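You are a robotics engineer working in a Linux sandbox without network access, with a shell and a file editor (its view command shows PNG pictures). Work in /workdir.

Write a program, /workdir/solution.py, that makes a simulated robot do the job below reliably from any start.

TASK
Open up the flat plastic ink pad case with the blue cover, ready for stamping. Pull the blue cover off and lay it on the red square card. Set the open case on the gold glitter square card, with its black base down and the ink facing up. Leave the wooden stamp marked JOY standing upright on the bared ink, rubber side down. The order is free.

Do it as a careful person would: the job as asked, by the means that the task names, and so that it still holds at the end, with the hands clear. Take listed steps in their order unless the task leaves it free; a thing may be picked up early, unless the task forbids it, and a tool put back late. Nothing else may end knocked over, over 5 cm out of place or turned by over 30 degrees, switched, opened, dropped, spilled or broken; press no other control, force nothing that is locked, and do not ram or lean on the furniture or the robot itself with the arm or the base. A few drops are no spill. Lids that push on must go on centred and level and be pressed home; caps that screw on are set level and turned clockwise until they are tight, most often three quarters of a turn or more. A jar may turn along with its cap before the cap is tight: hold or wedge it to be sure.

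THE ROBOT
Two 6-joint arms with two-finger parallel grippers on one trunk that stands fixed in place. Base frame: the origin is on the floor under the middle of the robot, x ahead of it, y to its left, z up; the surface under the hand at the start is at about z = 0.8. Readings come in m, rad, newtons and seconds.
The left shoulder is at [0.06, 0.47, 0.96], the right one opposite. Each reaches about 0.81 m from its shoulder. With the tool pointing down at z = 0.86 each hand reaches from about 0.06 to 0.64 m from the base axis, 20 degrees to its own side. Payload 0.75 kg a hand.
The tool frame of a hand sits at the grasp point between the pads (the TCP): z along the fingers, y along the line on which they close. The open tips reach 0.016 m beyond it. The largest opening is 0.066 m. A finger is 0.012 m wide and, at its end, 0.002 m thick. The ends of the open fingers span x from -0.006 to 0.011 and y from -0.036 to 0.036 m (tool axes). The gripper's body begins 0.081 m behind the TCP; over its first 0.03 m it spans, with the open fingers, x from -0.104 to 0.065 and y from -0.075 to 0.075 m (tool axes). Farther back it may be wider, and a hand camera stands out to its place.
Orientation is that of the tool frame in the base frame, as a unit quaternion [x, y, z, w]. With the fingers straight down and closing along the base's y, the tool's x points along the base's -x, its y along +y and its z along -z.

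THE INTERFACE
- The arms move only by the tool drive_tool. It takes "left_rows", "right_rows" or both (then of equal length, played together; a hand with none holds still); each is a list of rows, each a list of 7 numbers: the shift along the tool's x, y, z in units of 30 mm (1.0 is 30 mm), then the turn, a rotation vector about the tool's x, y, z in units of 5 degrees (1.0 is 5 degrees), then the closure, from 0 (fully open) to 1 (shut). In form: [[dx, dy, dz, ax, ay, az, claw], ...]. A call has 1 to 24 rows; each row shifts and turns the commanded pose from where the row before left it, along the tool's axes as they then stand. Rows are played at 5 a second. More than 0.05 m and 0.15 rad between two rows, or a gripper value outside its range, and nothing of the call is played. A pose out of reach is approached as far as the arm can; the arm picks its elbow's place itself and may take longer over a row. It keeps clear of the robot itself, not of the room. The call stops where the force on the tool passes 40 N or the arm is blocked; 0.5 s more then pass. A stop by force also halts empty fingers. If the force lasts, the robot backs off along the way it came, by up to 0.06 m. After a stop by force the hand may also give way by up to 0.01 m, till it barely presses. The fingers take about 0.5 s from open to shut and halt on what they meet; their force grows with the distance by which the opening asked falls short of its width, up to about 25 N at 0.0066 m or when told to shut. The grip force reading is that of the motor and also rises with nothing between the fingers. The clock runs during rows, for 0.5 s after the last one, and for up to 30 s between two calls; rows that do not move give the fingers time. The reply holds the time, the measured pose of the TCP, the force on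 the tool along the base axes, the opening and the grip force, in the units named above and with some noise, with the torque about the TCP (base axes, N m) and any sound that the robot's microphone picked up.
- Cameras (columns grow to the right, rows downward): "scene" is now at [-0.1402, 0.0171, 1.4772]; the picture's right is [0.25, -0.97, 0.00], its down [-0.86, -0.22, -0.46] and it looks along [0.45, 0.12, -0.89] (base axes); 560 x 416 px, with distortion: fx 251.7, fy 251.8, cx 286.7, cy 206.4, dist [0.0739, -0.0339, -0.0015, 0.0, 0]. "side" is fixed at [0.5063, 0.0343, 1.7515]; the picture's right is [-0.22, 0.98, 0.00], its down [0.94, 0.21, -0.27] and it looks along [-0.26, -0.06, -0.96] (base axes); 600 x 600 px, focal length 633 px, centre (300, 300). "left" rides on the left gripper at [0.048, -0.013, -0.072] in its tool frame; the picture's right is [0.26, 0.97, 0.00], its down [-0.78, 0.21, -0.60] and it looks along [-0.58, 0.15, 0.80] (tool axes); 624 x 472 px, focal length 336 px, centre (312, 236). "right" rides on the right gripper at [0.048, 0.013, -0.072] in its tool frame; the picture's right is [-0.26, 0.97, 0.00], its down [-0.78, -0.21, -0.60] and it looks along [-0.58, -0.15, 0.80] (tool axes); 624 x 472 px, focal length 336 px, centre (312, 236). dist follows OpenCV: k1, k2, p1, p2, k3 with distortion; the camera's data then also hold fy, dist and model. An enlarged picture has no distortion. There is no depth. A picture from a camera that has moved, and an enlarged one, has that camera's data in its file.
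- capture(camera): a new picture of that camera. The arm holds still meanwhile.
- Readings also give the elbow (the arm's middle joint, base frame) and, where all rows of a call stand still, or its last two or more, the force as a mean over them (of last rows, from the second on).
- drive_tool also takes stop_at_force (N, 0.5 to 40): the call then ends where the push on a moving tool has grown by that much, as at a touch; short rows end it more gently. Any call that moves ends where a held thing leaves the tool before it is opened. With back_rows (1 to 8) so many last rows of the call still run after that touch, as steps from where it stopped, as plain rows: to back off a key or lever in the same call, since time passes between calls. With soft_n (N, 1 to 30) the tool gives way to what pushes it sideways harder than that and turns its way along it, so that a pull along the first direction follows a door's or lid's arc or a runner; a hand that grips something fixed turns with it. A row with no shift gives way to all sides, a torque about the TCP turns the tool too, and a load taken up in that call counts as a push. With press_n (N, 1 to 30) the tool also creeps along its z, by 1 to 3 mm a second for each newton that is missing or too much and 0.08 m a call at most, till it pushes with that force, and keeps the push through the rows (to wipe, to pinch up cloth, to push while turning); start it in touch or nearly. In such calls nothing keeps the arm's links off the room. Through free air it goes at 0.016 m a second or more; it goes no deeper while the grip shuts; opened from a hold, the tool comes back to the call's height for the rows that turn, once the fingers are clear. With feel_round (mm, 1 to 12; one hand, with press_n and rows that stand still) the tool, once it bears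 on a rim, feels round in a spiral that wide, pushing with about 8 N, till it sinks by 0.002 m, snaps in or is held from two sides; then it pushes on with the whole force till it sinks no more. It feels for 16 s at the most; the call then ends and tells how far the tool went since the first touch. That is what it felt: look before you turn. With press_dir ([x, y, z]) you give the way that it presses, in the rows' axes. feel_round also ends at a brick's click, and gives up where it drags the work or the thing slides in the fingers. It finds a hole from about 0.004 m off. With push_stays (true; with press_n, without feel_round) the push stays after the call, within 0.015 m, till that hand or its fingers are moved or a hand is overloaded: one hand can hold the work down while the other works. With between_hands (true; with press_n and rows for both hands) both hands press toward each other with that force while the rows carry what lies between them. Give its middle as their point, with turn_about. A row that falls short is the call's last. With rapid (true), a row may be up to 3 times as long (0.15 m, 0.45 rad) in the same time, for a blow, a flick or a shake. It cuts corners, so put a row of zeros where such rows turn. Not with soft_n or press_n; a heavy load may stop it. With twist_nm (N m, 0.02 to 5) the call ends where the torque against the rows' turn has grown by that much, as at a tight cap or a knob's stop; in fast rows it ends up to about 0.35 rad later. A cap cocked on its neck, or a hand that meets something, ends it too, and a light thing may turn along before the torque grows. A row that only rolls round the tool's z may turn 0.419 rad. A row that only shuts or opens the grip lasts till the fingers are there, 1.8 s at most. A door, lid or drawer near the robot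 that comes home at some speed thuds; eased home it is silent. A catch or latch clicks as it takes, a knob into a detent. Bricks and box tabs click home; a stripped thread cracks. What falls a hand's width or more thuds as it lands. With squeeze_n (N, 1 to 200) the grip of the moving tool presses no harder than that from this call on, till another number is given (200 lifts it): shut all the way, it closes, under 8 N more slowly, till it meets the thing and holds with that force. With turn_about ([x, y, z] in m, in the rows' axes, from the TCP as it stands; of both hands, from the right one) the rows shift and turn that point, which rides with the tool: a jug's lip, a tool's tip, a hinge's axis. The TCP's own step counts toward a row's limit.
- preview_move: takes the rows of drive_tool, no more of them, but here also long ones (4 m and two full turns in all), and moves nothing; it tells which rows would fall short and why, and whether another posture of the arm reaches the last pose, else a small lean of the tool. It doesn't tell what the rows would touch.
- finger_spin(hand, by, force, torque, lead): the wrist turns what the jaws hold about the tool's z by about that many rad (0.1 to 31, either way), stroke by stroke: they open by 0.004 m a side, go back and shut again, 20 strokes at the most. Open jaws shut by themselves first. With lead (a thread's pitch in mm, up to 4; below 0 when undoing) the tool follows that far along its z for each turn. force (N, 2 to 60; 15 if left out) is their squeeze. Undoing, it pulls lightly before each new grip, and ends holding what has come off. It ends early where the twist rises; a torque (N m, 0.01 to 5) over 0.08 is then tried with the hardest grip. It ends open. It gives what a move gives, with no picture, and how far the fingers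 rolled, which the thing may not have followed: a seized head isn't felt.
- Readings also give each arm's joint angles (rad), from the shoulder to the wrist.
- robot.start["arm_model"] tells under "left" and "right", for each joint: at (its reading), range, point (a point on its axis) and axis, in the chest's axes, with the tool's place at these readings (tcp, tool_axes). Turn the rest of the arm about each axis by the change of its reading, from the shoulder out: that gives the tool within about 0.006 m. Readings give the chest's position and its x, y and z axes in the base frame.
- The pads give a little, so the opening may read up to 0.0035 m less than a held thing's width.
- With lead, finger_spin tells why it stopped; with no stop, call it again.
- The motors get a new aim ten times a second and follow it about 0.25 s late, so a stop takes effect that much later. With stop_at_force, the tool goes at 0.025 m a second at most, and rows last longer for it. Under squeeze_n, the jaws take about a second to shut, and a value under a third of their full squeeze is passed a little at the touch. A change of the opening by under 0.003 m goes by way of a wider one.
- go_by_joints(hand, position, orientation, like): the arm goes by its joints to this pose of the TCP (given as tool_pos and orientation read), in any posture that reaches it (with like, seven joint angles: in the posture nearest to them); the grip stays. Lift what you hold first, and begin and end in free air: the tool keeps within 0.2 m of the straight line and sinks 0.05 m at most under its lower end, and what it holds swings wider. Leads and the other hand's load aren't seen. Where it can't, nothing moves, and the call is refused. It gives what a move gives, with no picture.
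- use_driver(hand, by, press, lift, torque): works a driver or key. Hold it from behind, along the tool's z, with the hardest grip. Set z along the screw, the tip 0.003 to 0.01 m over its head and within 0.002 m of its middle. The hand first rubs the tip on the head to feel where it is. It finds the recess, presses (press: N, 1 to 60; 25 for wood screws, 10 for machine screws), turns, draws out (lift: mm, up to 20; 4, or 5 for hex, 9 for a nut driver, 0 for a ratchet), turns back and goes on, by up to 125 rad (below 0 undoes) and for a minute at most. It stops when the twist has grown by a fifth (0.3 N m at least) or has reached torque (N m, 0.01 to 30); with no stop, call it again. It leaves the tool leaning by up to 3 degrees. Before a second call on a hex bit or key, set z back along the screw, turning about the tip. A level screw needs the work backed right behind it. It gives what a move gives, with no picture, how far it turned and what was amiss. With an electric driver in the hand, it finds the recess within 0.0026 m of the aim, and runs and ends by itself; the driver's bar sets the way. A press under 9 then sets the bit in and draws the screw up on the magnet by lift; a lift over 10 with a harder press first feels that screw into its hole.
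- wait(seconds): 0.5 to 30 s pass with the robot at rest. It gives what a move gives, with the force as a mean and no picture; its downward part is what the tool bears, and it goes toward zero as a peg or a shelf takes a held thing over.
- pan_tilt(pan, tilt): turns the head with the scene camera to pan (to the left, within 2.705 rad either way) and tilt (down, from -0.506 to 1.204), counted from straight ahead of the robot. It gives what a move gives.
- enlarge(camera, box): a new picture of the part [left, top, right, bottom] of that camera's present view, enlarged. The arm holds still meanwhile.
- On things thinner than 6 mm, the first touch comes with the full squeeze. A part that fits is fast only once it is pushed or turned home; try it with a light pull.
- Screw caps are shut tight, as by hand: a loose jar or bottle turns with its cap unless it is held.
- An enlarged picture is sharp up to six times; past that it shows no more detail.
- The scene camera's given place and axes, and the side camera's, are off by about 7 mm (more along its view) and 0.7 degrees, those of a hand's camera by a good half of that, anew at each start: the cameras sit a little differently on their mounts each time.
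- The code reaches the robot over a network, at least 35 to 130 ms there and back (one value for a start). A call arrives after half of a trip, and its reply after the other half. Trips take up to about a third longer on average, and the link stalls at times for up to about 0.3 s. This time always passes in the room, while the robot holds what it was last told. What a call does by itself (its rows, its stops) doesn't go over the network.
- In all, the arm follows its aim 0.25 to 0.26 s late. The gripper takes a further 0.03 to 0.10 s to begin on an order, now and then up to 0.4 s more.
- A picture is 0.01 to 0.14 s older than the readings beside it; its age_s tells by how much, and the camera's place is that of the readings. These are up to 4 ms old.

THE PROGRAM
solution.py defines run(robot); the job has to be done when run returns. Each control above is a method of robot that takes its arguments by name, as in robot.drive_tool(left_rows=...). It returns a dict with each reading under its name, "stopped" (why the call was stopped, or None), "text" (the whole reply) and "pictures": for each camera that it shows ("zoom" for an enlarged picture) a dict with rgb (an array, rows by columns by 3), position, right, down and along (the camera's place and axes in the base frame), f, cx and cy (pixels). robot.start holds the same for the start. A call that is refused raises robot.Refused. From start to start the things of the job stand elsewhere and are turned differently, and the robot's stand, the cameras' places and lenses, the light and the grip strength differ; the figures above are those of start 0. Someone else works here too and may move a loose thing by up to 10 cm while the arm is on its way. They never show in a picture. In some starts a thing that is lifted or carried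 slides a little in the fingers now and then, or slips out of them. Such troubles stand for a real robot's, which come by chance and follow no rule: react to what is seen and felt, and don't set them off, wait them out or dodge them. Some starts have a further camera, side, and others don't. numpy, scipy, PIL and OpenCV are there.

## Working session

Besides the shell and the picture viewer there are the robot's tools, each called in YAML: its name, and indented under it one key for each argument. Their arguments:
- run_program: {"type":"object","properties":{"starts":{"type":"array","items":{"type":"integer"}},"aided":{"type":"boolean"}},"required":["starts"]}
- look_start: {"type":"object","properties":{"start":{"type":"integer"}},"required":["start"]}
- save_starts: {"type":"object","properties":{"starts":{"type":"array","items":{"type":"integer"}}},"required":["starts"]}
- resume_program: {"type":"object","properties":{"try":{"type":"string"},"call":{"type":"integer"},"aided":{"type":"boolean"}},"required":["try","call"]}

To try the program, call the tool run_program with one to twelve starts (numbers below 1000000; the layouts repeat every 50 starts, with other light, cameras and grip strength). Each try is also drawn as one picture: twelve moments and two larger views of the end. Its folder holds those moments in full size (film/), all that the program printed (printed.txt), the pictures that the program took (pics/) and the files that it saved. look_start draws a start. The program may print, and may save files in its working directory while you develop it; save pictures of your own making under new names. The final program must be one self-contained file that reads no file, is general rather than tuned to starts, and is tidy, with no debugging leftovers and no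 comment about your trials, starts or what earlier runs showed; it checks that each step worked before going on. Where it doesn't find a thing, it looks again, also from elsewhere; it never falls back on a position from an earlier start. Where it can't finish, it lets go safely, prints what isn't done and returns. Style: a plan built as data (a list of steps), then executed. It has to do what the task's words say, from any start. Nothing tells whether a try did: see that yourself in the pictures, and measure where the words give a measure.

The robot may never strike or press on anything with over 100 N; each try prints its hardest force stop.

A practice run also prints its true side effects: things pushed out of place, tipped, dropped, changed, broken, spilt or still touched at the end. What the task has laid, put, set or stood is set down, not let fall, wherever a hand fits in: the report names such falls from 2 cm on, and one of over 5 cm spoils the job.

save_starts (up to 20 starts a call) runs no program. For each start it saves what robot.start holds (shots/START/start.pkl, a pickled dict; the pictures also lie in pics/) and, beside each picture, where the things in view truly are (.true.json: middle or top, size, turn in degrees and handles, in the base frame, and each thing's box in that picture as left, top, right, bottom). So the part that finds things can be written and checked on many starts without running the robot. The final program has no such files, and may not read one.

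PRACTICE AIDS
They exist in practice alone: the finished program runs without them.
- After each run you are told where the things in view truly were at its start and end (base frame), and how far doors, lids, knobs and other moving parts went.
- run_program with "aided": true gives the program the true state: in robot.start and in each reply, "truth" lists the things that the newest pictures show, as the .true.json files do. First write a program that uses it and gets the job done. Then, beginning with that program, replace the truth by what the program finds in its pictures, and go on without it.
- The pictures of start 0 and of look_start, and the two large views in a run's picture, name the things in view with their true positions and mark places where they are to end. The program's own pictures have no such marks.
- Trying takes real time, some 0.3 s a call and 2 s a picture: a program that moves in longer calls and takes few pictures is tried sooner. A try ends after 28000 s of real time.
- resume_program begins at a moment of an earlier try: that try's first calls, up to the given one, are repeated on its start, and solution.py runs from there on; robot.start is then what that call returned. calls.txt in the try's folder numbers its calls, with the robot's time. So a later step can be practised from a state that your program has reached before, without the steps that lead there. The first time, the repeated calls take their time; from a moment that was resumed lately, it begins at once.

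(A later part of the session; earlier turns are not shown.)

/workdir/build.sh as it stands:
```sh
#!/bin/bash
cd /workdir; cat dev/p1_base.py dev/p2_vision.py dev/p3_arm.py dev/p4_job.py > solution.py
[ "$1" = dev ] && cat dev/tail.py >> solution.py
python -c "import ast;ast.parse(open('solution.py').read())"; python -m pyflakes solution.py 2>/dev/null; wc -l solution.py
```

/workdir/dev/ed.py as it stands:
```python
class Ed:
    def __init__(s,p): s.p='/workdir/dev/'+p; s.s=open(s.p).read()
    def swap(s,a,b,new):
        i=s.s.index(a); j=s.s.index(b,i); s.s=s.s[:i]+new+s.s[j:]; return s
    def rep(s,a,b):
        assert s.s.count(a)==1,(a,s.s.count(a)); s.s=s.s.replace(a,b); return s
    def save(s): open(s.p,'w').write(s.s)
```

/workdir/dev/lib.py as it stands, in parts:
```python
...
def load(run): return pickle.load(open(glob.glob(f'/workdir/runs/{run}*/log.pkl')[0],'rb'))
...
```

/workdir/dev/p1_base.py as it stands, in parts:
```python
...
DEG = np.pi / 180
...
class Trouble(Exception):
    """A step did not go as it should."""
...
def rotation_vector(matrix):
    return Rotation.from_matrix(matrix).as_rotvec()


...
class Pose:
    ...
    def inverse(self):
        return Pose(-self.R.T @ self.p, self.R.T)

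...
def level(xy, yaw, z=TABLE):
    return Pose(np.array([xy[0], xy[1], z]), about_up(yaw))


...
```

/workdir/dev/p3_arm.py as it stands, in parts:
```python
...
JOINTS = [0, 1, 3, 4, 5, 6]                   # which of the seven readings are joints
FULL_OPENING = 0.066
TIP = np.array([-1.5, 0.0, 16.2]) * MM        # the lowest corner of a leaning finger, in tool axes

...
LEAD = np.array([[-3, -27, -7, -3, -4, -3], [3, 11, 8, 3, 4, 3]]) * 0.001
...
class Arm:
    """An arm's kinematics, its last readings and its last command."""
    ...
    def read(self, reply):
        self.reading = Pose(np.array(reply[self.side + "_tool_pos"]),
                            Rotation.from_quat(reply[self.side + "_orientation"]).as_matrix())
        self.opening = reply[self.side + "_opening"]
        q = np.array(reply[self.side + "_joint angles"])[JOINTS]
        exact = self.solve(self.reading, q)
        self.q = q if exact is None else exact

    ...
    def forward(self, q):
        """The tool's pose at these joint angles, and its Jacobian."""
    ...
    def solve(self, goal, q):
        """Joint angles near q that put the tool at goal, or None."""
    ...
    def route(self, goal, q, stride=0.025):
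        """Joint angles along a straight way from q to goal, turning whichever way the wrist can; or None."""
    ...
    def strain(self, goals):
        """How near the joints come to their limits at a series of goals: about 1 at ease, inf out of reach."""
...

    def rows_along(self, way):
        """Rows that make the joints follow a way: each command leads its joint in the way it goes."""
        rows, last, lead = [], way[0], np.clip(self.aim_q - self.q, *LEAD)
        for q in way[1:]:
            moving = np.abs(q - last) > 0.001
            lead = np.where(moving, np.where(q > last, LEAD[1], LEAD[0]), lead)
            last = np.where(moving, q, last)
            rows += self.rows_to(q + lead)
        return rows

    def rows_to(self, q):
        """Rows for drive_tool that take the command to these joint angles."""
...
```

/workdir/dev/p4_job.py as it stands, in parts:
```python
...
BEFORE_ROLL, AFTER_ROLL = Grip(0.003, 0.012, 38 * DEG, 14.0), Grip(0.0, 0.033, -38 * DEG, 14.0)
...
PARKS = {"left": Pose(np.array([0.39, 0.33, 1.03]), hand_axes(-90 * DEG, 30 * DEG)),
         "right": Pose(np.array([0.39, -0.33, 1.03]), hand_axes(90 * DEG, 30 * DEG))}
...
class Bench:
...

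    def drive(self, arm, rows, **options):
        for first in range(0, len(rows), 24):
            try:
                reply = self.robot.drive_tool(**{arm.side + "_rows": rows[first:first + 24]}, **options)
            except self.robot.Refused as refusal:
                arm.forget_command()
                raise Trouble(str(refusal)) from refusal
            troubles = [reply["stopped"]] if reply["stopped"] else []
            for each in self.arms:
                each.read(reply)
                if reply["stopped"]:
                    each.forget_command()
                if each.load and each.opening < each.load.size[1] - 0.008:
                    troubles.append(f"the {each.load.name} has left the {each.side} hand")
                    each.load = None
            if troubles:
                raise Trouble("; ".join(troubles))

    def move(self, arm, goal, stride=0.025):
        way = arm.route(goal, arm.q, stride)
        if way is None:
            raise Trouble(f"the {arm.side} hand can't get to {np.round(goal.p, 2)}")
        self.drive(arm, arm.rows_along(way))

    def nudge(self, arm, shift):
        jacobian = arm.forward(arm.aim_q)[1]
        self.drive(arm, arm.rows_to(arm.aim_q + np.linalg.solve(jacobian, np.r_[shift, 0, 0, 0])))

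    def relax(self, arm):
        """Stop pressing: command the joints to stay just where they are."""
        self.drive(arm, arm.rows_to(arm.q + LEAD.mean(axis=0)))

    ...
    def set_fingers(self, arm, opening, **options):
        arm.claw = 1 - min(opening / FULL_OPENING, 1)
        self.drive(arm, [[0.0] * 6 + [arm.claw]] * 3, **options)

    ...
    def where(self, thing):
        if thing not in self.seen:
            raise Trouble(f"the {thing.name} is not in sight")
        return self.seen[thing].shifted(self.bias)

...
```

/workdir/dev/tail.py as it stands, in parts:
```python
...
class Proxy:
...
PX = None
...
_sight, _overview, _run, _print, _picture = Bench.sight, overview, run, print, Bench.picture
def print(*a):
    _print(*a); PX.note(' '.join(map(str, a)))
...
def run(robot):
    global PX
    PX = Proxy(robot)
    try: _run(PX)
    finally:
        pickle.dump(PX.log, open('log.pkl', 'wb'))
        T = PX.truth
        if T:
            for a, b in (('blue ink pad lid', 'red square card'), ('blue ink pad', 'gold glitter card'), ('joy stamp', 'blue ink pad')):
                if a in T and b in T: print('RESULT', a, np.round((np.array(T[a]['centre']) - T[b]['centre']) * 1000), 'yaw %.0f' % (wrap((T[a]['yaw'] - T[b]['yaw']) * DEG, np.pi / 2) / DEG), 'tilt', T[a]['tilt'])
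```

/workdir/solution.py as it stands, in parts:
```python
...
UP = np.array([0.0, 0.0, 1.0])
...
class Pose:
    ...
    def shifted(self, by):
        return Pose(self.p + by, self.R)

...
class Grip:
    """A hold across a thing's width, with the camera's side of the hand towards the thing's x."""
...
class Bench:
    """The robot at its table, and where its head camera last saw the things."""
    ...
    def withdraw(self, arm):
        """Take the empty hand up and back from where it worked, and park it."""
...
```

```bash
cd /workdir && grep -E "^ *[0-9]+ " runs/019_start15/trace.txt | awk '$1>=10' | cut -c1-140; for s in 0 2; do tail -n 1 runs/018_start$s/calls.txt; done
```

```text
 10   r 24 rows -> [ 387.6 -189.4  923.2] op 65.8 F [-19.3 -16.9  -2.5] | other z 1033.9 op 66.1 
 11   r  8 rows -> [ 386.5 -143.1  887.6] op 65.8 F [3.  5.3 4.8] | other z 1033.9 op 66.1 
 12 SEE r stamp on its side [ 398.8 -165.   800. ] yaw -91.0 tilt [0. 0.] | off [ 17.2 -12.    0. ] | true [385, -160, 815] y-4 t90
 13   r  3 rows -> [ 402.  -154.9  859.6] op 65.8 F [1.5 4.8 4.6] | other z 1033.9 op 66.1 
 14   r  1 rows -> [ 401.8 -155.6  857.4] op 65.8 F [3.2 5.2 4.6] | other z 1033.9 op 66.1 
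 15   r  1 rows -> [ 401.9 -155.7  855.2] op 65.8 F [3.9 4.5 4.8] | other z 1033.9 op 66.1 
 16   r  1 rows -> [ 400.2 -154.3  852. ] op 65.8 F [1.3 2.4 5.7] | other z 1033.9 op 66.1 
 17 SEE r stamp on its side [ 396.2 -161.7  800. ] yaw -94.0 tilt [0. 0.] | off [-1.4  4.   0. ] | true [385, -160, 815] y-4 t90
 18   r  2 rows -> [ 400.4 -153.7  831.2] op 65.8 F [-10.1 -13.8   3.2] | other z 1033.9 op 66.1 
 19   r  1 rows -> [ 399.2 -152.9  830.5] op 65.8 F [-1.2 -2.6 -6.7] | other z 1033.9 op 66.1 
 20   r  1 rows -> [ 402.4 -151.3  831. ] op 65.8 F [-14.4 -21.9   0.9] | other z 1033.9 op 66.1 
 21   r  1 rows -> [ 402.  -151.6  829.1] op 65.8 F [ -9.9 -13.4   3.3] | other z 1033.9 op 66.1 
 22   r  1 rows -> [ 401.5 -150.4  827.8] op 65.8 F [-3.3 -4.   4.2] | other z 1033.9 op 66.1 
 23   r  1 rows -> [ 401.1 -150.8  824.1] op 65.8 F [-14.2 -20.2   3.7] | other z 1033.9 op 66.1 
 24 SEE r stamp on its side [ 395.9 -159.7  800. ] yaw -94.0 tilt [0. 0.] | off [-0.4  2.   0. ] | true [386, -159, 815] y-4 t90
 25   r  3 rows -> [ 401.7 -150.   823.4] op 49.3 F [-14.4 -20.1   2.6] | other z 1033.9 op 66.1 
 26   r  2 rows -> [ 405.8 -148.9  846.2] op 49.3 F [-0.9 -1.8 -8.2] | other z 1033.9 op 66.1 
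 27   r 24 rows -> [ 398.2 -173.2  850. ] op 49.3 F [2.4 2.1 3.9] | other z 1033.9 op 66.1 
 28   r  1 rows -> [ 397.9 -172.8  847.6] op 49.3 F [1.1 1.3 5.2] | other z 1033.9 op 66.1 
 29   r  1 rows -> [ 397.6 -172.6  844.8] op 49.3 F [2.8 1.3 5.6] | other z 1033.9 op 66.1 
 30   r  1 rows -> [ 397.7 -172.8  842.4] op 49.3 F [2.8 1.  5.9] | other z 1033.9 op 66.1 
 31   r  1 rows -> [ 397.4 -172.9  837.6] op 49.3 F [-0.4 -0.2  5.3] | other z 1033.9 op 66.1 
 32   r  1 rows -> [ 397.8 -172.9  836.3] op 49.3 F [1.6 1.3 5.7] | other z 1033.9 op 66.1 
 33   r  1 rows -> [ 397.8 -173.1  834. ] op 49.3 F [2.2 1.5 5.9] | other z 1033.9 op 66.1 
 34   r  1 rows -> [ 398.  -173.2  831.8] op 49.3 F [2.2 0.7 5.4] | other z 1033.9 op 66.1 
 35   r  1 rows -> [ 398.2 -173.2  828.8] op 49.3 F [ 1.3 -0.1  5.4] | other z 1033.9 op 66.1 
 36   r  1 rows -> [ 398.4 -173.4  826.8] op 49.3 F [2.7 1.4 6.5] | other z 1033.9 op 66.1 
 37   r  1 rows -> [ 398.4 -173.6  823.5] op 49.3 F [0.7 0.6 6. ] | other z 1033.9 op 66.1 
 38   r  1 rows -> [ 398.6 -173.5  821.2] op 49.3 F [3.5 0.6 5.8] | other z 1033.9 op 66.1 
 39   r  1 rows -> [ 398.7 -173.6  818.2] op 49.3 F [ 1.  -1.2  5.1] | other z 1033.9 op 66.1 
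 40   r  1 rows -> [ 398.7 -173.4  817. ] op 49.3 F [ 0.2 -1.9  6.1] | other z 1033.9 op 66.1 
 41   r  1 rows -> [ 398.9 -172.8  816.1] op 49.3 F [-0.7 -3.3  9.7] | other z 1033.9 op 66.1 
 42   r  1 rows -> [ 399.1 -172.5  815.8] op 49.3 F [-3.3 -3.1  9.7] | other z 1033.9 op 66.1 
 43   r  1 rows -> [ 400.4 -173.4  815.9] op 49.3 F [12.5  6.3 -8.2] | other z 1033.9 op 66.1 
 44   r  1 rows -> [ 400.9 -174.6  815.5] op 49.3 F [ 1.7  0.6 -7.5] | other z 1033.9 op 66.1 
 45   r  3 rows -> [ 401.4 -174.8  815.7] op 66.1 F [ 7.2  2.4 -6.2] | other z 1033.9 op 66.1 
 46   r  5 rows -> [ 398.3 -199.9  888.5] op 66.1 F [12.7  7.3 -7. ] | other z 1033.9 op 66.1 
 47   r 24 rows -> [ 391.9 -288.3  986.4] op 66.1 F [-12.   -5.5  -5.9] | other z 1033.9 op 66.1 
 48   r 12 rows -> [ 386.8 -332.5 1036.4] op 66.1 F [14.9  1.7  3.4] | other z 1033.8 op 66.1 
 53 HEAD JOY stamp [ 412.3 -178.7  800. ] yaw -11.5 tilt [ 0. -0.] | true [413, -186, 813] y-10 t0
 53 HEAD open case [359.3 -43.5 800. ] yaw 100.9 tilt [0. 0.] | true [357, -47, 807] y-80 t0
 53 HEAD blue cover [378.7 208.8 800. ] yaw 38.2 tilt [0. 0.] | true [376, 208, 806] y-142 t0
 53 HEAD red card [374.4 209.3 800. ] yaw 38.1 tilt [-0. -0.] | true [374, 210, 800] y-142 t0
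 53 HEAD gold card [356. -42. 800.] yaw 13.0 tilt [0. 0.] | true [355, -46, 800] y103 t0
 53 Step: stand the JOY stamp on the ink
 54   r 16 rows -> [ 436.3 -195.2  891.4] op 66.1 F [-18.1 -10.8  -1.5] | other z 1033.8 op 66.1 
 55 SEE r JOY stamp [ 415.9 -198.3  792.6] yaw 170.5 tilt [-0.   2.9] | off [-12.4  -6.9  -7.4] | true [413, -186, 813] y-10 t0
 56   r  4 rows -> [ 423.7 -195.6  846.9] op 48.3 F [6.4 3.  4.4] | other z 1033.8 op 66.1 
 57   r  1 rows -> [ 424.  -195.1  846.2] op 48.3 F [3.8 1.2 6.1] | other z 1033.8 op 66.1 
 58   r  1 rows -> [ 424.2 -195.   844.2] op 48.3 F [3.9 2.4 5.8] | other z 1033.8 op 66.1 
 59 SEE r JOY stamp [ 414.7 -193.   794. ] yaw 168.7 tilt [0.7 2.6] | off [-1.3 -0.5  1.5] | true [413, -186, 813] y-10 t0
 60   r  2 rows -> [ 424.6 -194.8  824.8] op 48.3 F [-17.  -12.4   1.6] | other z 1033.8 op 66.1 
 61   r  1 rows -> [ 424.2 -194.   824.1] op 48.3 F [-15.  -11.5   1.9] | other z 1033.8 op 66.1 
 62   r  1 rows -> [ 422.7 -192.6  822.1] op 48.3 F [-12.8  -9.9   3.2] | other z 1033.8 op 66.1 
 63   r  1 rows -> [ 423.7 -191.6  819.9] op 48.3 F [6.5 4.  4.7] | other z 1033.8 op 66.1 
 64   r  1 rows -> [ 423.4 -191.5  818.8] op 48.3 F [6.5 3.3 4.2] | other z 1033.8 op 66.1 
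 65   r  1 rows -> [ 423.2 -191.9  817.1] op 48.3 F [4.4 2.1 4.9] | other z 1033.8 op 66.1 
 66 SEE r JOY stamp [ 415.4 -192.2  793.9] yaw 169.1 tilt [-1.9  2.1] | off [ 0.  -1.6 -0.1] | true [413, -186, 813] y-10 t0
 67   r  3 rows -> [ 422.2 -191.5  815.6] op 29.0 F [-2.  -1.1  4.6] | other z 1033.8 op 66.1 
 68   r  3 rows -> [ 423.2 -192.2  844.6] op 29.0 F [-0.2  0.3 -8.8] | other z 1033.8 op 66.1 
 69 SEE r JOY stamp [ 416.4 -193.6  823.4] yaw 168.6 tilt [-3.1  3.8] | off [-0.2 -0.6  0.6] | true [414, -187, 842] y-11 t1
 70   r 19 rows -> [372.1  -4.  839.7] op 29.0 F [-11.8 -15.2   2.9] | other z 1033.8 op 66.1 
 71 SEE r open case [361.3 -42.1 793.9] yaw 97.0 tilt [0. 0.] | off [-14.  14.   0.] | true [357, -47, 807] y-80 t0
 72   r  2 rows -> [361.5  11.9 839.6] op 29.0 F [-11.3 -16.5   1.9] | other z 1033.8 op 66.1 
 73 SEE r open case [357.4 -47.3 787.4] yaw 99.3 tilt [-0. -0.] | off [-3.8 -5.1 -6.6] | true [357, -47, 807] y-80 t0
 74   r  4 rows -> [364.1 -56.7 840.8] op 29.0 F [12.9 15.9 -4.7] | other z 1033.8 op 66.1 
 75 SEE r JOY stamp [361.5 -49.2 818.6] yaw 98.4 tilt [-1.1  0.1] | off [-0.3  0.4 -1.2] | true [365, -49, 842] y-81 t1
 76   r  1 rows -> [364.8 -56.1 838.9] op 29.0 F [-12.  -13.5   1.1] | other z 1033.8 op 66.1 
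 77   r  1 rows -> [364.2 -56.  838.3] op 29.0 F [1.4 0.5 4.1] | other z 1033.8 op 66.1 
 78   r  1 rows -> [361.9 -56.8 835.9] op 29.0 F [3.4 2.1 5.4] | other z 1033.8 op 66.1 
 79   r  1 rows -> [361.2 -56.1 833.6] op 29.0 F [2.1 0.8 5.8] | other z 1033.8 op 66.1 
 80   r  1 rows -> [361.2 -56.3 830.6] op 29.0 F [-0.3 -1.7  4.8] | other z 1033.8 op 66.1 
 81   r  1 rows -> [360.4 -55.3 828.1] op 29.0 F [ 1.1 -0.9  4.9] | other z 1033.8 op 66.1 
 82   r  1 rows -> [360.3 -55.3 826.7] op 29.0 F [ 1.  -0.1  4.8] | other z 1033.8 op 66.1 
 83   r  1 rows -> [360.7 -53.9 825.9] op 29.0 F [-0.1 -1.8  8. ] | other z 1033.8 op 66.1 
 84   r  1 rows -> [361.  -53.5 825.7] op 29.0 F [-1.4 -3.   8.3] | other z 1033.8 op 66.1 
 85   r  1 rows -> [363.4 -54.  826. ] op 29.0 F [-5.4 -5.3 -2.5] | other z 1033.8 op 66.1 
 86   r  1 rows -> [365.6 -55.  826.3] op 29.0 F [-4.  -3.4 -1.5] | other z 1033.8 op 66.1 
 87   r  3 rows -> [366.1 -55.3 826.4] op 47.9 F [ 1.   1.9 -0.2] | other z 1033.8 op 66.1 
 88   r  5 rows -> [368.1 -70.4 902.4] op 47.9 F [-1.1  0.  -8.8] | other z 1033.8 op 66.1 
 89   r 10 rows -> [ 387.4 -329.1 1035.1] op 66.1 F [ 0.9  1.  -8.7] | other z 1033.8 op 66.1 
 94 HEAD JOY stamp [367.  -42.9 813.5] yaw -83.0 tilt [-0.  0.] | true [367, -47, 827] y-82 t0
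 94 HEAD open case [364.1 -44.1 800. ] yaw 99.6 tilt [ 0. -0.] | true [362, -48, 807] y-81 t0
 94 HEAD blue cover [378.8 208.8 800. ] yaw 38.1 tilt [0. 0.] | true [376, 208, 806] y-142 t0
 94 HEAD red card [374.3 209.2 800. ] yaw 38.2 tilt [-0. -0.] | true [374, 210, 800] y-142 t0
 94 HEAD gold card [357. -42. 800.] yaw 13.0 tilt [0. 0.] | true [355, -46, 800] y103 t0
 94 All done.
 94 RESULT blue ink pad lid [ 2. -2.  6.] yaw 0 tilt 0
 94 RESULT blue ink pad [ 7. -2.  7.] yaw -4 tilt 0
 94 RESULT joy stamp [ 5.  1. 20.] yaw -1 tilt 0
113 174.8 s drive_tool
111 182.3 s drive_tool
```

```bash
cd /workdir && python - <<'E'
import sys; sys.path.insert(0,'dev')
from ed import Ed
e=Ed('p3_arm.py')
i=e.s.index('    def rows_along(self, way):')
e.s=e.s[:i]+'''    def commands_along(self, way):
        """Commands that make the joints follow a way: each one leads its joint in the way it goes."""
        commands, last, lead = [], way[0], np.clip(self.aim_q - self.q, *LEAD)
        for q in way[1:]:
            moving = np.abs(q - last) > 0.001
            lead = np.where(moving, np.where(q > last, LEAD[1], LEAD[0]), lead)
            last = np.where(moving, q, last)
            commands.append(q + lead)
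        return commands

    def rows_for(self, commands):
        """Rows for drive_tool that go through these commands, each with the command it leads to."""
        aim, aim_q, rows = self.aim, self.aim_q, []
        for q in commands:
            step = aim.inverse() @ self.forward(q)[0]
            count = int(max(np.linalg.norm(step.p) / 0.045, np.linalg.norm(rotation_vector(step.R)) / 0.13)) + 1
            for aim_q in np.linspace(aim_q, q, count + 1)[1:]:
                before, aim = aim, self.forward(aim_q)[0]
                step = before.inverse() @ aim
                rows.append((np.r_[step.p / 0.03, rotation_vector(step.R) / (5 * DEG), self.claw].tolist(), aim, aim_q))
        return rows
'''
e.save()
e=Ed('p4_job.py')
e.swap('    def drive(self','''            troubles = [reply''','''    def drive(self, arm, commands, **options):
        """Take an arm through these commanded joint angles, and notice a stop or a lost load."""
        plan = arm.rows_for(commands)
        for first in range(0, len(plan), MOST_ROWS):
            rows, aims, aim_qs = zip(*plan[first:first + MOST_ROWS])
            try:
                reply = self.robot.drive_tool(**{arm.side + "_rows": list(rows)}, **options)
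            except self.robot.Refused as refusal:
                raise Trouble(str(refusal)) from refusal
            arm.aim, arm.aim_q = aims[-1], aim_qs[-1]
''')
e.rep("self.drive(arm, arm.rows_along(way))","self.drive(arm, arm.commands_along(way))")
e.rep("self.drive(arm, arm.rows_to(arm.aim_q + np.linalg.solve(jacobian, np.r_[shift, 0, 0, 0])))","self.drive(arm, [arm.aim_q + np.linalg.solve(jacobian, np.r_[shift, 0, 0, 0])])")
e.rep("self.drive(arm, arm.rows_to(arm.q + LEAD.mean(axis=0)))","self.drive(arm, [arm.q + LEAD.mean(axis=0)])")
e.rep("self.drive(arm, [[0.0] * 6 + [arm.claw]] * 3, **options)","self.drive(arm, [arm.aim_q] * 3, **options)")
e.save()
e=Ed('p3_arm.py')
e.rep("FULL_OPENING = 0.066\n","MOST_ROWS = 24\nFULL_OPENING = 0.066\n")
e.save()
E
grep -h -A12 "Trouble: stopped" runs/017_start11/trace.txt | head -0; grep -h -B12 "Trouble: stopped" runs/017_start10/trace.txt | cut -c1-330 | tail -14
```

```text
right_mean force: [-1.01, -3.12, 12.99]
right_moment: [0.17, -0.09, -0.08]
right_opening: 0.0582
right_gripper_force: 0.0
right_joint angles: [0.717, 0.93, 0.0, 1.023, 0.581, 0.888, 1.943]
right_elbow: [0.2681, -0.2879, 1.0912]
right joints allow a turn about the tool's z of: [1.047, -4.887]
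chest position: [0.0001, -0.0, 0.9601]
chest axes: [[1.0, 0.0, 0.0], [0.0, 1.0, 0.0], [0.0, 0.0, 1.0]]
head pan, tilt: [0.0, 0.902]
stops so far: 1, the hardest at 40 N
stopped in row 1 (right hand): the force on the tool passed its limit at 40 N (the readings are from after the stop); the commanded pose is now the measured one
 44 Trouble: stopped in row 1 (right hand): the force on the tool passed its limit at 40 N (the readings are from after the stop); the commanded pose is now the measured one
```

```bash
cd /workdir && for r in 017_start11 017_start12 016_start7; do echo == $r; grep -E "^(left|right)_contact_force|^stopped in|^ *[0-9]+ +[lr] .*(103[0-9]|104[0-9])\.[0-9]\] op" runs/$r/trace.txt | grep -B3 "^stopped in" | cut -c1-110; done
```

```text
== 017_start11
100   l  7 rows -> [ 388.2  330.3 1032.6] op 66.0 F [ 2.7  0.9 -6.1] | other z 1036.0 op 65.6 
left_contact_force: [-2.8, 0.4, -2.5]
right_contact_force: [4.7, 6.6, 0.9]
stopped in row 4 (right hand): the held thing left the tool; the commanded pose is now the measured one
== 017_start12
  5   r 18 rows -> [ 388.7 -331.5 1031.5] op 66.1 F [14.5  3.   2.3] | other z 1032.8 op 66.1 
left_contact_force: [-1.3, 0.8, 0.8]
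right_contact_force: [0.5, 0.8, 0.7]
stopped in row 4 (left hand): the held thing left the tool; the commanded pose is now the measured one
 26   l  9 rows -> [ 388.1  330.1 1032.7] op 66.1 F [ 0.9 -0.9 -7.3] | other z 1032.9 op 66.1 
left_contact_force: [-1.9, 1.8, -0.3]
right_contact_force: [-0.3, 1.4, 0.7]
stopped in row 4 (left hand): the held thing left the tool; the commanded pose is now the measured one
--
129   l  7 rows -> [ 389.2  332.2 1034.3] op 66.1 F [-0.2 -1.2 -7. ] | other z 1035.8 op 65.5 
left_contact_force: [0.3, -0.1, 1.1]
right_contact_force: [9.8, 9.2, 1.2]
stopped in row 10 (right hand): the held thing left the tool; the commanded pose is now the measured one
150   r 12 rows -> [ 384.6 -331.3 1031.7] op 66.1 F [  0.1   1.8 -10.1] | other z 1039.2 op 66.1 
left_contact_force: [-1.5, 0.2, 0.1]
right_contact_force: [3.4, 5.0, 0.0]
stopped in row 1 (right hand): the held thing left the tool; the commanded pose is now the measured one
== 016_start7
 93   l  7 rows -> [ 387.   331.9 1032.9] op 65.9 F [ 2.3 -1.5 -8.1] | other z 1037.5 op 65.6 
left_contact_force: [2.7, -3.3, 0.9]
right_contact_force: [3.8, 1.0, 2.6]
stopped in row 4 (left hand): the held thing left the tool; the commanded pose is now the measured one
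left_contact_force: [0.7, -0.2, 1.3]
right_contact_force: [-1.0, -0.1, -0.4]
stopped in row 4 (left hand): the held thing left the tool; the commanded pose is now the measured one
```

```bash
cd /workdir && python - <<'E'
import sys; sys.path.insert(0,'dev')
from ed import Ed
e=Ed('tail.py')
e.rep("    PX = Proxy(robot)\n","""    PX = Proxy(robot)
    if robot.start['t'] > 1:
        r = robot.drive_tool(right_rows=[[0.3, 0.3, 0, 0, 0, 0, 0]] * 2 + [[-0.3, -0.3, 0, 0, 0, 0, 0]] * 4, stop_at_force=0.5)
        _print('sync', r['stopped']); PX.start = {**robot.start, **r}
""")
e.save()
E
./build.sh dev
```

```text
1122 solution.py
```

resume_program:
  try: "018_start0"
  call: 113
  aided: true

```text
start 0: the program ran to its end; ended at 498 s after 236 calls; force stops 0; side effects: none; picture: runs/020_start0/film.png
truly, at the start (base frame, m): blue ink pad middle [0.47, 0.12, 0.807], turned -90.0 degrees; red square card middle [0.366, 0.307, 0.8], turned 66.0 degrees; gold glitter card middle [0.351, -0.084, 0.8], turned -148.0 degrees; joy stamp middle [0.444, -0.231, 0.813], turned 79.0 degrees; blue ink pad lid middle [0.47, 0.12, 0.812], turned -90.0 degrees; teal sparkle pen middle [0.527, -0.265, 0.806], turned 92.0 degrees; teal pen cap middle [0.529, -0.32, 0.806], turned 92.0 degrees; silver sparkle pen middle [0.564, -0.268, 0.806], turned 95.0 degrees; small acrylic block middle [0.612, 0.092, 0.809], turned -75.0 degrees; silver pen cap middle [0.569, -0.324, 0.806], turned 95.0 degrees; medium silver snowflake middle [0.627, 0.102, 0.804], turned -88.0 degrees; gold sparkle pen middle [0.601, -0.272, 0.806], turned 98.0 degrees; medium snowflake die middle [0.545, -0.425, 0.8], turned -90.0 degrees; gold pen cap middle [0.608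, -0.327, 0.806], turned 98.0 degrees; glue nozzle middle [0.667, 0.112, 0.816], turned -5.0 degrees; fine-tip glue bottle middle [0.664, 0.072, 0.816], turned -5.0 degrees
truly, at the end (base frame, m): blue ink pad middle [0.353, -0.087, 0.807], turned -58.0 degrees; red square card middle [0.365, 0.307, 0.8], turned 66.0 degrees; gold glitter card middle [0.35, -0.085, 0.8], turned -148.0 degrees; joy stamp middle [0.356, -0.087, 0.827], turned 121.0 degrees; blue ink pad lid middle [0.364, 0.306, 0.806], turned -114.0 degrees; teal pen cap middle [0.529, -0.32, 0.806], turned 92.0 degrees; teal sparkle pen middle [0.527, -0.265, 0.806], turned 92.0 degrees; silver pen cap middle [0.569, -0.324, 0.806], turned 95.0 degrees; medium snowflake die middle [0.545, -0.425, 0.8], turned -90.0 degrees; large acrylic block middle [0.555, 0.375, 0.806], turned -82.0 degrees; silver sparkle pen middle [0.564, -0.268, 0.806], turned 95.0 degrees; gold pen cap middle [0.608, -0.327, 0.806], turned 98.0 degrees; gold sparkle pen middle [0.601, -0.272, 0.806], turned 98.0 degrees; wax picker middle [0.635, -0.247, 0.804], turned -3.0 degrees; white background card middle [0.57, 0.5, 0.8], turned -94.0 degrees; cream note card middle [0.655, 0.375, 0.8], turned -87.0 degrees
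truly, parts that move: die press crank turns from 0 (shut) to 1440 (open) degrees: 0 at the start, 0 to 0 on the way, 0 at the end; die press bed slides from 0 (shut) to 220 (open) mm: 0 at the start, 0 to 0 on the way, 0 at the end
sync stopped in row 1 (right hand): the force on the tool changed by as much as was asked; the commanded pose now lies on the row's line, as far along as the tool got
Step: bring the closed case within reach of both hands
Step: pull the blue cover off
Step: lay the cover on the red card
Step: set the open case on the gold card
Step: stand the stamp up if it has fallen over
Step: stand the stamp up if it has fallen over
Step: stand the JOY stamp on the ink
All done.
RESULT blue ink pad lid [-1. -1.  6.] yaw 0 tilt 0
RESULT blue ink pad [ 3. -2.  7.] yaw 0 tilt 0
RESULT joy stamp [ 3.  0. 20.] yaw -1 tilt 0
```

resume_program:
  try: "018_start2"
  call: 111
  aided: true

```text
start 2: the program ran to its end; ended at 1199 s after 746 calls; force stops 0; side effects: stamp joy tipped; picture: runs/021_start2/film.png
truly, at the start (base frame, m): blue ink pad middle [0.42, 0.07, 0.807], turned -90.0 degrees; red square card middle [0.305, 0.23, 0.8], turned 24.0 degrees; gold glitter card middle [0.387, -0.061, 0.8], turned -83.0 degrees; joy stamp middle [0.298, -0.122, 0.813], turned -169.0 degrees; blue ink pad lid middle [0.42, 0.07, 0.812], turned -90.0 degrees; teal sparkle pen middle [0.477, -0.315, 0.806], turned 92.0 degrees; silver sparkle pen middle [0.514, -0.318, 0.806], turned 95.0 degrees; small acrylic block middle [0.562, 0.042, 0.809], turned -75.0 degrees; teal pen cap middle [0.479, -0.37, 0.806], turned 92.0 degrees; medium silver snowflake middle [0.577, 0.052, 0.804], turned -88.0 degrees; gold sparkle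 pen middle [0.551, -0.322, 0.806], turned 98.0 degrees; large acrylic block middle [0.505, 0.325, 0.806], turned -82.0 degrees; silver pen cap middle [0.519, -0.374, 0.806], turned 95.0 degrees; glue nozzle middle [0.617, 0.062, 0.816], turned -5.0 degrees; fine-tip glue bottle middle [0.614, 0.022, 0.816], turned -5.0 degrees; wax picker middle [0.585, -0.297, 0.804], turned -3.0 degrees
truly, at the end (base frame, m): blue ink pad middle [0.39, -0.061, 0.807], turned -85.0 degrees; red square card middle [0.305, 0.23, 0.8], turned 24.0 degrees; gold glitter card middle [0.387, -0.061, 0.8], turned -83.0 degrees; joy stamp middle [0.248, -0.088, 0.815], turned -112.0 degrees; large acrylic block middle [0.505, 0.325, 0.806], turned -82.0 degrees; blue ink pad lid middle [0.308, 0.229, 0.806], turned -155.0 degrees; teal sparkle pen middle [0.477, -0.315, 0.806], turned 92.0 degrees; teal pen cap middle [0.479, -0.37, 0.806], turned 92.0 degrees; silver sparkle pen middle [0.514, -0.318, 0.806], turned 95.0 degrees; white background card middle [0.52, 0.45, 0.8], turned -94.0 degrees; silver pen cap middle [0.519, -0.374, 0.806], turned 95.0 degrees; gold sparkle pen middle [0.551, -0.322, 0.806], turned 98.0 degrees; gold pen cap middle [0.558, -0.377, 0.806], turned 98.0 degrees; cream note card middle [0.605, 0.325, 0.8], turned -87.0 degrees; medium snowflake die middle [0.495, -0.475, 0.8], turned -90.0 degrees; wax picker middle [0.585, -0.297, 0.804], turned -3.0 degrees
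sync stopped in row 1 (right hand): the force on the tool changed by as much as was asked; the commanded pose now lies on the row's line, as far along as the tool got
Step: pull the blue cover off
Step: lay the cover on the red card
Step: set the open case on the gold card
Step: stand the stamp up if it has fallen over
Trouble: the right hand does not come to rest at the stamp on its side
Step: stand the stamp up if it has fallen over
Trouble: the right hand does not come to rest at the stamp on its side
Step: stand the stamp up if it has fallen over
Trouble: the right hand does not come to rest at the stamp on its side
Step: stand the stamp up if it has fallen over
Trouble: the right hand does not come to rest at the stamp on its side
Step: stand the stamp up if it has fallen over
Trouble: the right hand does not come to rest at the stamp on its side
Step: stand the stamp up if it has fallen over
Trouble: the right hand does not come to rest at the stamp on its side
Step: stand the stamp up if it has fallen over
Trouble: the right hand does not come to rest at the stamp on its side
Step: stand the JOY stamp on the ink
Trouble: the JOY stamp is not in sight
Step: stand the JOY stamp on the ink
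Trouble: the JOY stamp is not in sight
Step: stand the JOY stamp on the ink
Trouble: the JOY stamp is not in sight
Step: stand the JOY stamp on the ink
Trouble: the JOY stamp is not in sight
Step: stand the JOY stamp on the ink
Trouble: the JOY stamp is not in sight
Step: stand the JOY stamp on the ink
Trouble: the JOY stamp is not in sight
Step: stand the JOY stamp on the ink
Trouble: the JOY stamp is not in sight
Not done: stand the stamp up if it has fallen over; stand the JOY stamp on the ink
RESULT blue ink pad lid [ 3. -1.  6.] yaw 1 tilt 0
RESULT blue ink pad [3. 0. 7.] yaw -2 tilt 0
RESULT joy stamp [-142.  -27.    8.] yaw -27 tilt 90
```

```bash
cd /workdir && ls runs | tail -5 && grep -E "^ *[0-9]+ " runs/021_start2/trace.txt | awk '/Step: stand the stamp up/{c++} c==1' | cut -c1-150 | head -90
```

```text
018_start4
018_start5
019_start15
020_start0
021_start2
107 Step: stand the stamp up if it has fallen over
108   r 24 rows -> [ 308.8 -197.   952.4] op 65.9 F [-12.5 -13.9  -3. ] | other z 1038.7 op 65.9 
109   r 22 rows -> [236.6 -77.  881.2] op 65.9 F [ 1.9 16.8 -4.7] | other z 1038.9 op 65.9 
110 SEE r stamp on its side [245.1 -75.7 800. ] yaw -17.0 tilt [0. 0.] | off [0.4 4.6 0. ] | true [249, -85, 815] y-110 t90
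111   r  3 rows -> [237.1 -72.9 853.6] op 65.9 F [0.4 3.5 6.5] | other z 1038.9 op 65.9 
112 SEE r stamp on its side [244.8 -74.9 800. ] yaw -21.0 tilt [0. 0.] | off [-0.4  1.2  0. ] | true [249, -85, 815] y-110 t90
113   r  3 rows -> [236.9 -74.4 831.7] op 65.9 F [ 0.1 -2.1  5.2] | other z 1039.0 op 65.9 t: 351.0
114   r  1 rows -> [236.8 -73.2 831.6] op 65.9 F [ -1.3 -15.1   3.5] | other z 1039.0 op 65.9 
115   r  1 rows -> [236.6 -71.6 830.8] op 65.9 F [ -0.4 -14.6   5. ] | other z 1039.0 op 65.9 
116   r  1 rows -> [236.8 -70.8 830.5] op 65.9 F [-0.5 -9.6  7.8] | other z 1039.0 op 65.9 
117   r  1 rows -> [236.8 -70.6 830.4] op 65.9 F [ 0.  -9.3  7.1] | other z 1039.0 op 65.9 
118   r  1 rows -> [237.3 -73.6 832.1] op 65.9 F [-1.3 -1.  -4.9] | other z 1039.1 op 65.9 
119 SEE r stamp on its side [245.4 -74.7 800. ] yaw -21.0 tilt [0. 0.] | off [0.6 0.2 0. ] | true [249, -85, 815] y-110 t90
120   r  1 rows -> [237.2 -72.1 835. ] op 65.9 F [ 0.4 16.2 -6.2] | other z 1039.1 op 65.9 
121   r  1 rows -> [236.4 -73.4 833.4] op 65.9 F [-0.1  5.4  4.3] | other z 1039.1 op 65.9 
122   r  1 rows -> [236.3 -73.9 831.1] op 65.9 F [ 0.5 -1.6  5.3] | other z 1039.1 op 65.9 
123   r  1 rows -> [236.3 -73.9 830.7] op 65.9 F [ -0.1 -12.3   6.9] | other z 1039.1 op 65.9 
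124   r  1 rows -> [236.3 -73.8 830.7] op 65.9 F [  0.8 -11.5   7. ] | other z 1039.2 op 65.9 
125   r  1 rows -> [238.3 -78.2 833.1] op 65.9 F [ 0.3  5.9 -7.4] | other z 1039.2 op 65.9 
126 SEE r stamp on its side [245.  -74.5 800. ] yaw -21.0 tilt [0. 0.] | off [-0.4  0.2  0. ] | true [249, -85, 815] y-110 t90
127   r  2 rows -> [240.6 -80.8 872. ] op 65.9 F [ 0.9 -3.5 -9.6] | other z 1039.2 op 65.9 
128   r  2 rows -> [237.6 -72.7 866.3] op 65.9 F [ 0.1 -4.   3.5] | other z 1039.2 op 65.9 
129   r  1 rows -> [236.8 -74.1 863.9] op 65.9 F [ 0.2 -1.5  4.1] | other z 1039.2 op 65.9 
130   r  1 rows -> [237.1 -74.  862.8] op 65.9 F [ -1.8 -13.8   2.7] | other z 1039.5 op 65.9 
131   r  1 rows -> [235.9 -71.9 861.4] op 65.9 F [ -1.8 -13.4   3.8] | other z 1039.5 op 65.9 
132   r  1 rows -> [236.2 -71.4 858.9] op 65.9 F [ -1.4 -11.2   4.4] | other z 1039.5 op 65.9 
133   r  1 rows -> [234.9 -71.  856. ] op 65.9 F [ -1.5 -12.4   3.6] | other z 1039.5 op 65.9 
134   r  1 rows -> [234.6 -70.4 853.9] op 65.9 F [ -1.  -11.6   3.8] | other z 1039.5 op 65.9 
135   r  1 rows -> [234.  -70.  852.1] op 65.9 F [-0.2 -7.5  4. ] | other z 1039.5 op 65.9 
136 SEE r stamp on its side [244.6 -75.2 800. ] yaw -21.0 tilt [0. 0.] | off [-0.4 -0.8  0. ] | true [249, -85, 815] y-110 t90
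137   r  2 rows -> [237.3 -74.2 838.4] op 65.9 F [-1.5  3.6  5. ] | other z 1039.6 op 65.9 
138   r  1 rows -> [236.9 -74.4 837.5] op 65.9 F [0.5 1.6 3.8] | other z 1039.6 op 65.9 
139   r  1 rows -> [236.4 -74.5 837.1] op 65.9 F [ -2.  -14.2   2.3] | other z 1039.6 op 65.9 
140   r  1 rows -> [236.4 -72.9 835.5] op 65.9 F [ -0.3 -14.5   3.8] | other z 1039.6 op 65.9 
141   r  1 rows -> [235.7 -72.7 832.9] op 65.9 F [ -2.  -15.    3.7] | other z 1039.6 op 65.9 
142   r  1 rows -> [234.3 -70.1 831.1] op 65.9 F [ -1.2 -14.5   4.6] | other z 1039.6 op 65.9 
143   r  1 rows -> [234.1 -69.7 830.6] op 65.9 F [ -0.7 -11.1   7.2] | other z 1039.6 op 65.9 
144   r  1 rows -> [234.2 -69.8 830.4] op 65.9 F [ -0.7 -10.6   6.1] | other z 1039.6 op 65.9 
145   r  1 rows -> [234.2 -69.6 830.4] op 65.9 F [ -0.7 -11.1   7.8] | other z 1039.7 op 65.9 
146   r  1 rows -> [235.9 -74.4 834.4] op 65.9 F [-0.5  3.4 -8.8] | other z 1039.7 op 65.9 
147 SEE r stamp on its side [245.1 -75.2 800. ] yaw -20.0 tilt [0. 0.] | off [0.5 0.1 0. ] | true [249, -85, 815] y-110 t90
148   r  2 rows -> [236.4 -72.1 843.8] op 65.9 F [ 0.7 17.2 -5.9] | other z 1039.7 op 65.9 
149   r  2 rows -> [236.8 -74.  843.2] op 65.9 F [0.4 2.7 5.8] | other z 1039.7 op 65.9 
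150   r  2 rows -> [236.5 -74.7 842.4] op 65.9 F [-0.7  0.8  3.8] | other z 1039.7 op 65.9 
151   r  1 rows -> [236.3 -75.2 839.6] op 65.9 F [-0.1 -6.4  4.7] | other z 1039.7 op 65.9 
152   r  1 rows -> [236.  -76.2 835.1] op 65.9 F [ -1.4 -12.7   3.7] | other z 1039.7 op 65.9 
153   r  1 rows -> [234.5 -73.9 832.7] op 65.9 F [ -0.4 -14.6   4.1] | other z 1039.7 op 65.9 
154   r  1 rows -> [234.3 -71.5 831.7] op 65.9 F [ -0.6 -15.2   7. ] | other z 1039.8 op 65.9 
155   r  1 rows -> [234.4 -71.  831.2] op 65.9 F [ -2.3 -15.9   9. ] | other z 1039.8 op 65.9 
156   r  1 rows -> [234.4 -70.5 831.2] op 65.9 F [ -0.7 -12.3   8.1] | other z 1039.8 op 65.9 
157   r  1 rows -> [237.2 -75.6 837.9] op 65.9 F [ 0.5  1.2 -8.6] | other z 1039.8 op 65.9 
158 SEE r stamp on its side [244.7 -75.9 800. ] yaw -21.0 tilt [0. 0.] | off [-0.4 -0.8  0. ] | true [249, -85, 815] y-110 t90
158 Trouble: the right hand does not come to rest at the stamp on its side
159   r  5 rows -> [217.5 -67.1 918.9] op 65.9 F [ 1.3 -2.2 -8.7] | other z 1039.8 op 65.9 
160   r 24 rows -> [ 322.3 -222.7 1003.1] op 65.9 F [16.6 11.3  2.1] | other z 1039.9 op 65.9 
161   r 16 rows -> [ 390.7 -331.1 1052.7] op 65.9 F [14.8  1.1  4.2] | other z 1039.9 op 65.9 
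166 HEAD open case [384.6 -69.4 800. ] yaw 95.1 tilt [-0.  0.] | true [390, -61, 807] y-85 t0
166 HEAD blue cover [300.7 222.7 800. ] yaw 24.5 tilt [0. 0.] | true [308, 229, 806] y-155 t0
166 HEAD red card [297.  222.5 800. ] yaw 24.3 tilt [0. 0.] | true [305, 230, 800] y24 t0
166 HEAD gold card [380. -70. 800.] yaw 7.0 tilt [0. 0.] | true [387, -61, 800] y-83 t0
166 HEAD stamp on its side [241.5 -92.9 800. ] yaw -20.0 tilt [0. 0.] | true [249, -85, 815] y-110 t90
```

```bash
cd /workdir && grep -A32 "^113 " runs/021_start2/trace.txt | cut -c1-260 | head -34; python - <<'E'
import pickle,glob
for _f in ('p1_base','p2_vision','p3_arm','p4_job'): exec(open(f'/workdir/dev/{_f}.py').read())
np.set_printoptions(precision=3,suppress=True)
st=pickle.load(open('shots/2/start.pkl','rb'))
a=Arm(st,'right'); a.q=a.route(PARKS['right'],a.q)[-1]
print(a.limits)
g=level((.245,-.075),-21*DEG)@BEFORE_ROLL.pose
print(a.route(g,a.q)[-1], a.strain([g]), a.points)
E
```

```text
113   r  3 rows -> [236.9 -74.4 831.7] op 65.9 F [ 0.1 -2.1  5.2] | other z 1039.0 op 65.9 t: 351.0
left_tool_pos: [0.3912, 0.3322, 1.039]
left_orientation: [0.705, -0.65, 0.218, 0.181]
left_contact_force: [1.3, 0.4, -1.2]
left_moment: [-0.01, 0.02, -0.02]
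left_opening: 0.0659
left_gripper_force: 0.0
left_joint angles: [0.094, -0.119, 0.0, 1.885, 0.586, 1.283, 1.6]
left_elbow: [0.0841, 0.4682, 1.2651]
right_tool_pos: [0.2369, -0.0744, 0.8317]
right_orientation: [0.925, -0.147, 0.346, 0.047]
right_contact_force: [0.1, -2.1, 5.2]
right_moment: [-0.25, 0.0, -0.15]
right_opening: 0.0659
right_gripper_force: 0.0
right_joint angles: [1.452, 0.567, 0.0, 1.724, -0.787, 1.145, -0.925]
right_elbow: [0.0849, -0.2598, 1.1811]
right hand out of reach, approached as far as the arm can: row 3 (row 3: the arm would meet the robot's body; short by 0.006 m and 0.0 rad)
right joints allow a turn about the tool's z of: [0.175, -0.524]
chest position: [0.0, -0.0001, 0.9599]
chest axes: [[1.0, 0.0, 0.0], [0.0, 1.0, 0.0], [0.0, 0.0, 1.0]]
head pan, tilt: [0.0, 0.902]
114   r  1 rows -> [236.8 -73.2 831.6] op 65.9 F [ -1.3 -15.1   3.5] | other z 1039.0 op 65.9 
115   r  1 rows -> [236.6 -71.6 830.8] op 65.9 F [ -0.4 -14.6   5. ] | other z 1039.0 op 65.9 
116   r  1 rows -> [236.8 -70.8 830.5] op 65.9 F [-0.5 -9.6  7.8] | other z 1039.0 op 65.9 
117   r  1 rows -> [236.8 -70.6 830.4] op 65.9 F [ 0.  -9.3  7.1] | other z 1039.0 op 65.9 
118   r  1 rows -> [237.3 -73.6 832.1] op 65.9 F [-1.3 -1.  -4.9] | other z 1039.1 op 65.9 
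119 SEE r stamp on its side [245.4 -74.7 800. ] yaw -21.0 tilt [0. 0.] | off [0.6 0.2 0. ] | true [249, -85, 815] y-110 t90
120   r  1 rows -> [237.2 -72.1 835. ] op 65.9 F [ 0.4 16.2 -6.2] | other z 1039.1 op 65.9 
121   r  1 rows -> [236.4 -73.4 833.4] op 65.9 F [-0.1  5.4  4.3] | other z 1039.1 op 65.9 
122   r  1 rows -> [236.3 -73.9 831.1] op 65.9 F [ 0.5 -1.6  5.3] | other z 1039.1 op 65.9 
123   r  1 rows -> [236.3 -73.9 830.7] op 65.9 F [ -0.1 -12.3   6.9] | other z 1039.1 op 65.9 
124   r  1 rows -> [236.3 -73.8 830.7] op 65.9 F [  0.8 -11.5   7. ] | other z 1039.2 op 65.9 
[[-3.054 -1.815  0.035 -3.054 -1.833 -3.054]
 [ 3.054  1.222  3.107  3.054  2.199  3.054]]
[ 1.438  0.593  1.673 -0.711  1.165 -0.95 ] 1.1736589684233893 [[ 0.06  -0.47   0.912]
 [ 0.06  -0.47   0.96 ]
 [ 0.122 -0.396  1.25 ]
 [ 0.249 -0.244  1.278]
 [ 0.313 -0.169  1.293]
 [ 0.312 -0.169  1.188]]
```

```bash
cd /workdir && grep -c "out of reach" runs/01[5-9]*/trace.txt runs/02*/trace.txt | grep -v ":0"; grep -h "out of reach" runs/01[5-9]*/trace.txt runs/020*/trace.txt | cut -c1-220 | head
cat > dev/probe.py <<'E'

def _run(robot):
    bench = Bench(robot)
    for a in bench.arms: bench.withdraw(a)
    shown = False
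    for arm, sign in ((bench.right, 1),):
        for x, y, heading, lean in [(x, y, h, l) for l in (20, 32, 38, -38) for h in ((0, -45, 45) if l > 0 else (180,)) for x in (0.24, 0.28, 0.32, 0.36) for y in (-0.1,)] + [(0.24, y, 0, 38) for y in (-0.3, 0.0)]:
            top = level((x, y), heading * DEG) @ Grip(0, 0.06, lean * DEG, 1).pose
            way = arm.route(top, arm.q, 0.08)
            if way is None: _print(x, y, heading, lean, 'no way'); continue
            poses = [arm.forward(q)[0] for q in way[1:]]
            poses = poses[::-1][::len(poses) // 12 + 1][::-1] + [top.shifted(-UP * 0.09)]
            rows, aim = [], arm.aim
            for p in poses:
                s = aim.inverse() @ p; aim = p
                rows.append(np.r_[s.p / 0.03, rotation_vector(s.R) / (5 * DEG), 0].tolist())
            r = robot.preview_move(right_rows=rows)
            if not shown: _print(r.keys(), r['text']); shown = True
            import re
            m = re.findall(r'row (\d+): ([^;]*); short by ([0-9.]+)', r['text'])
            _print(x, y, heading, lean, len(rows), [(a, b[-12:], round(float(c) * 1000 - 30)) for a, b, c in m])
E
./build.sh dev; cat dev/probe.py >> solution.py
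```

```text
runs/021_start2/trace.txt:2
1122 solution.py
```

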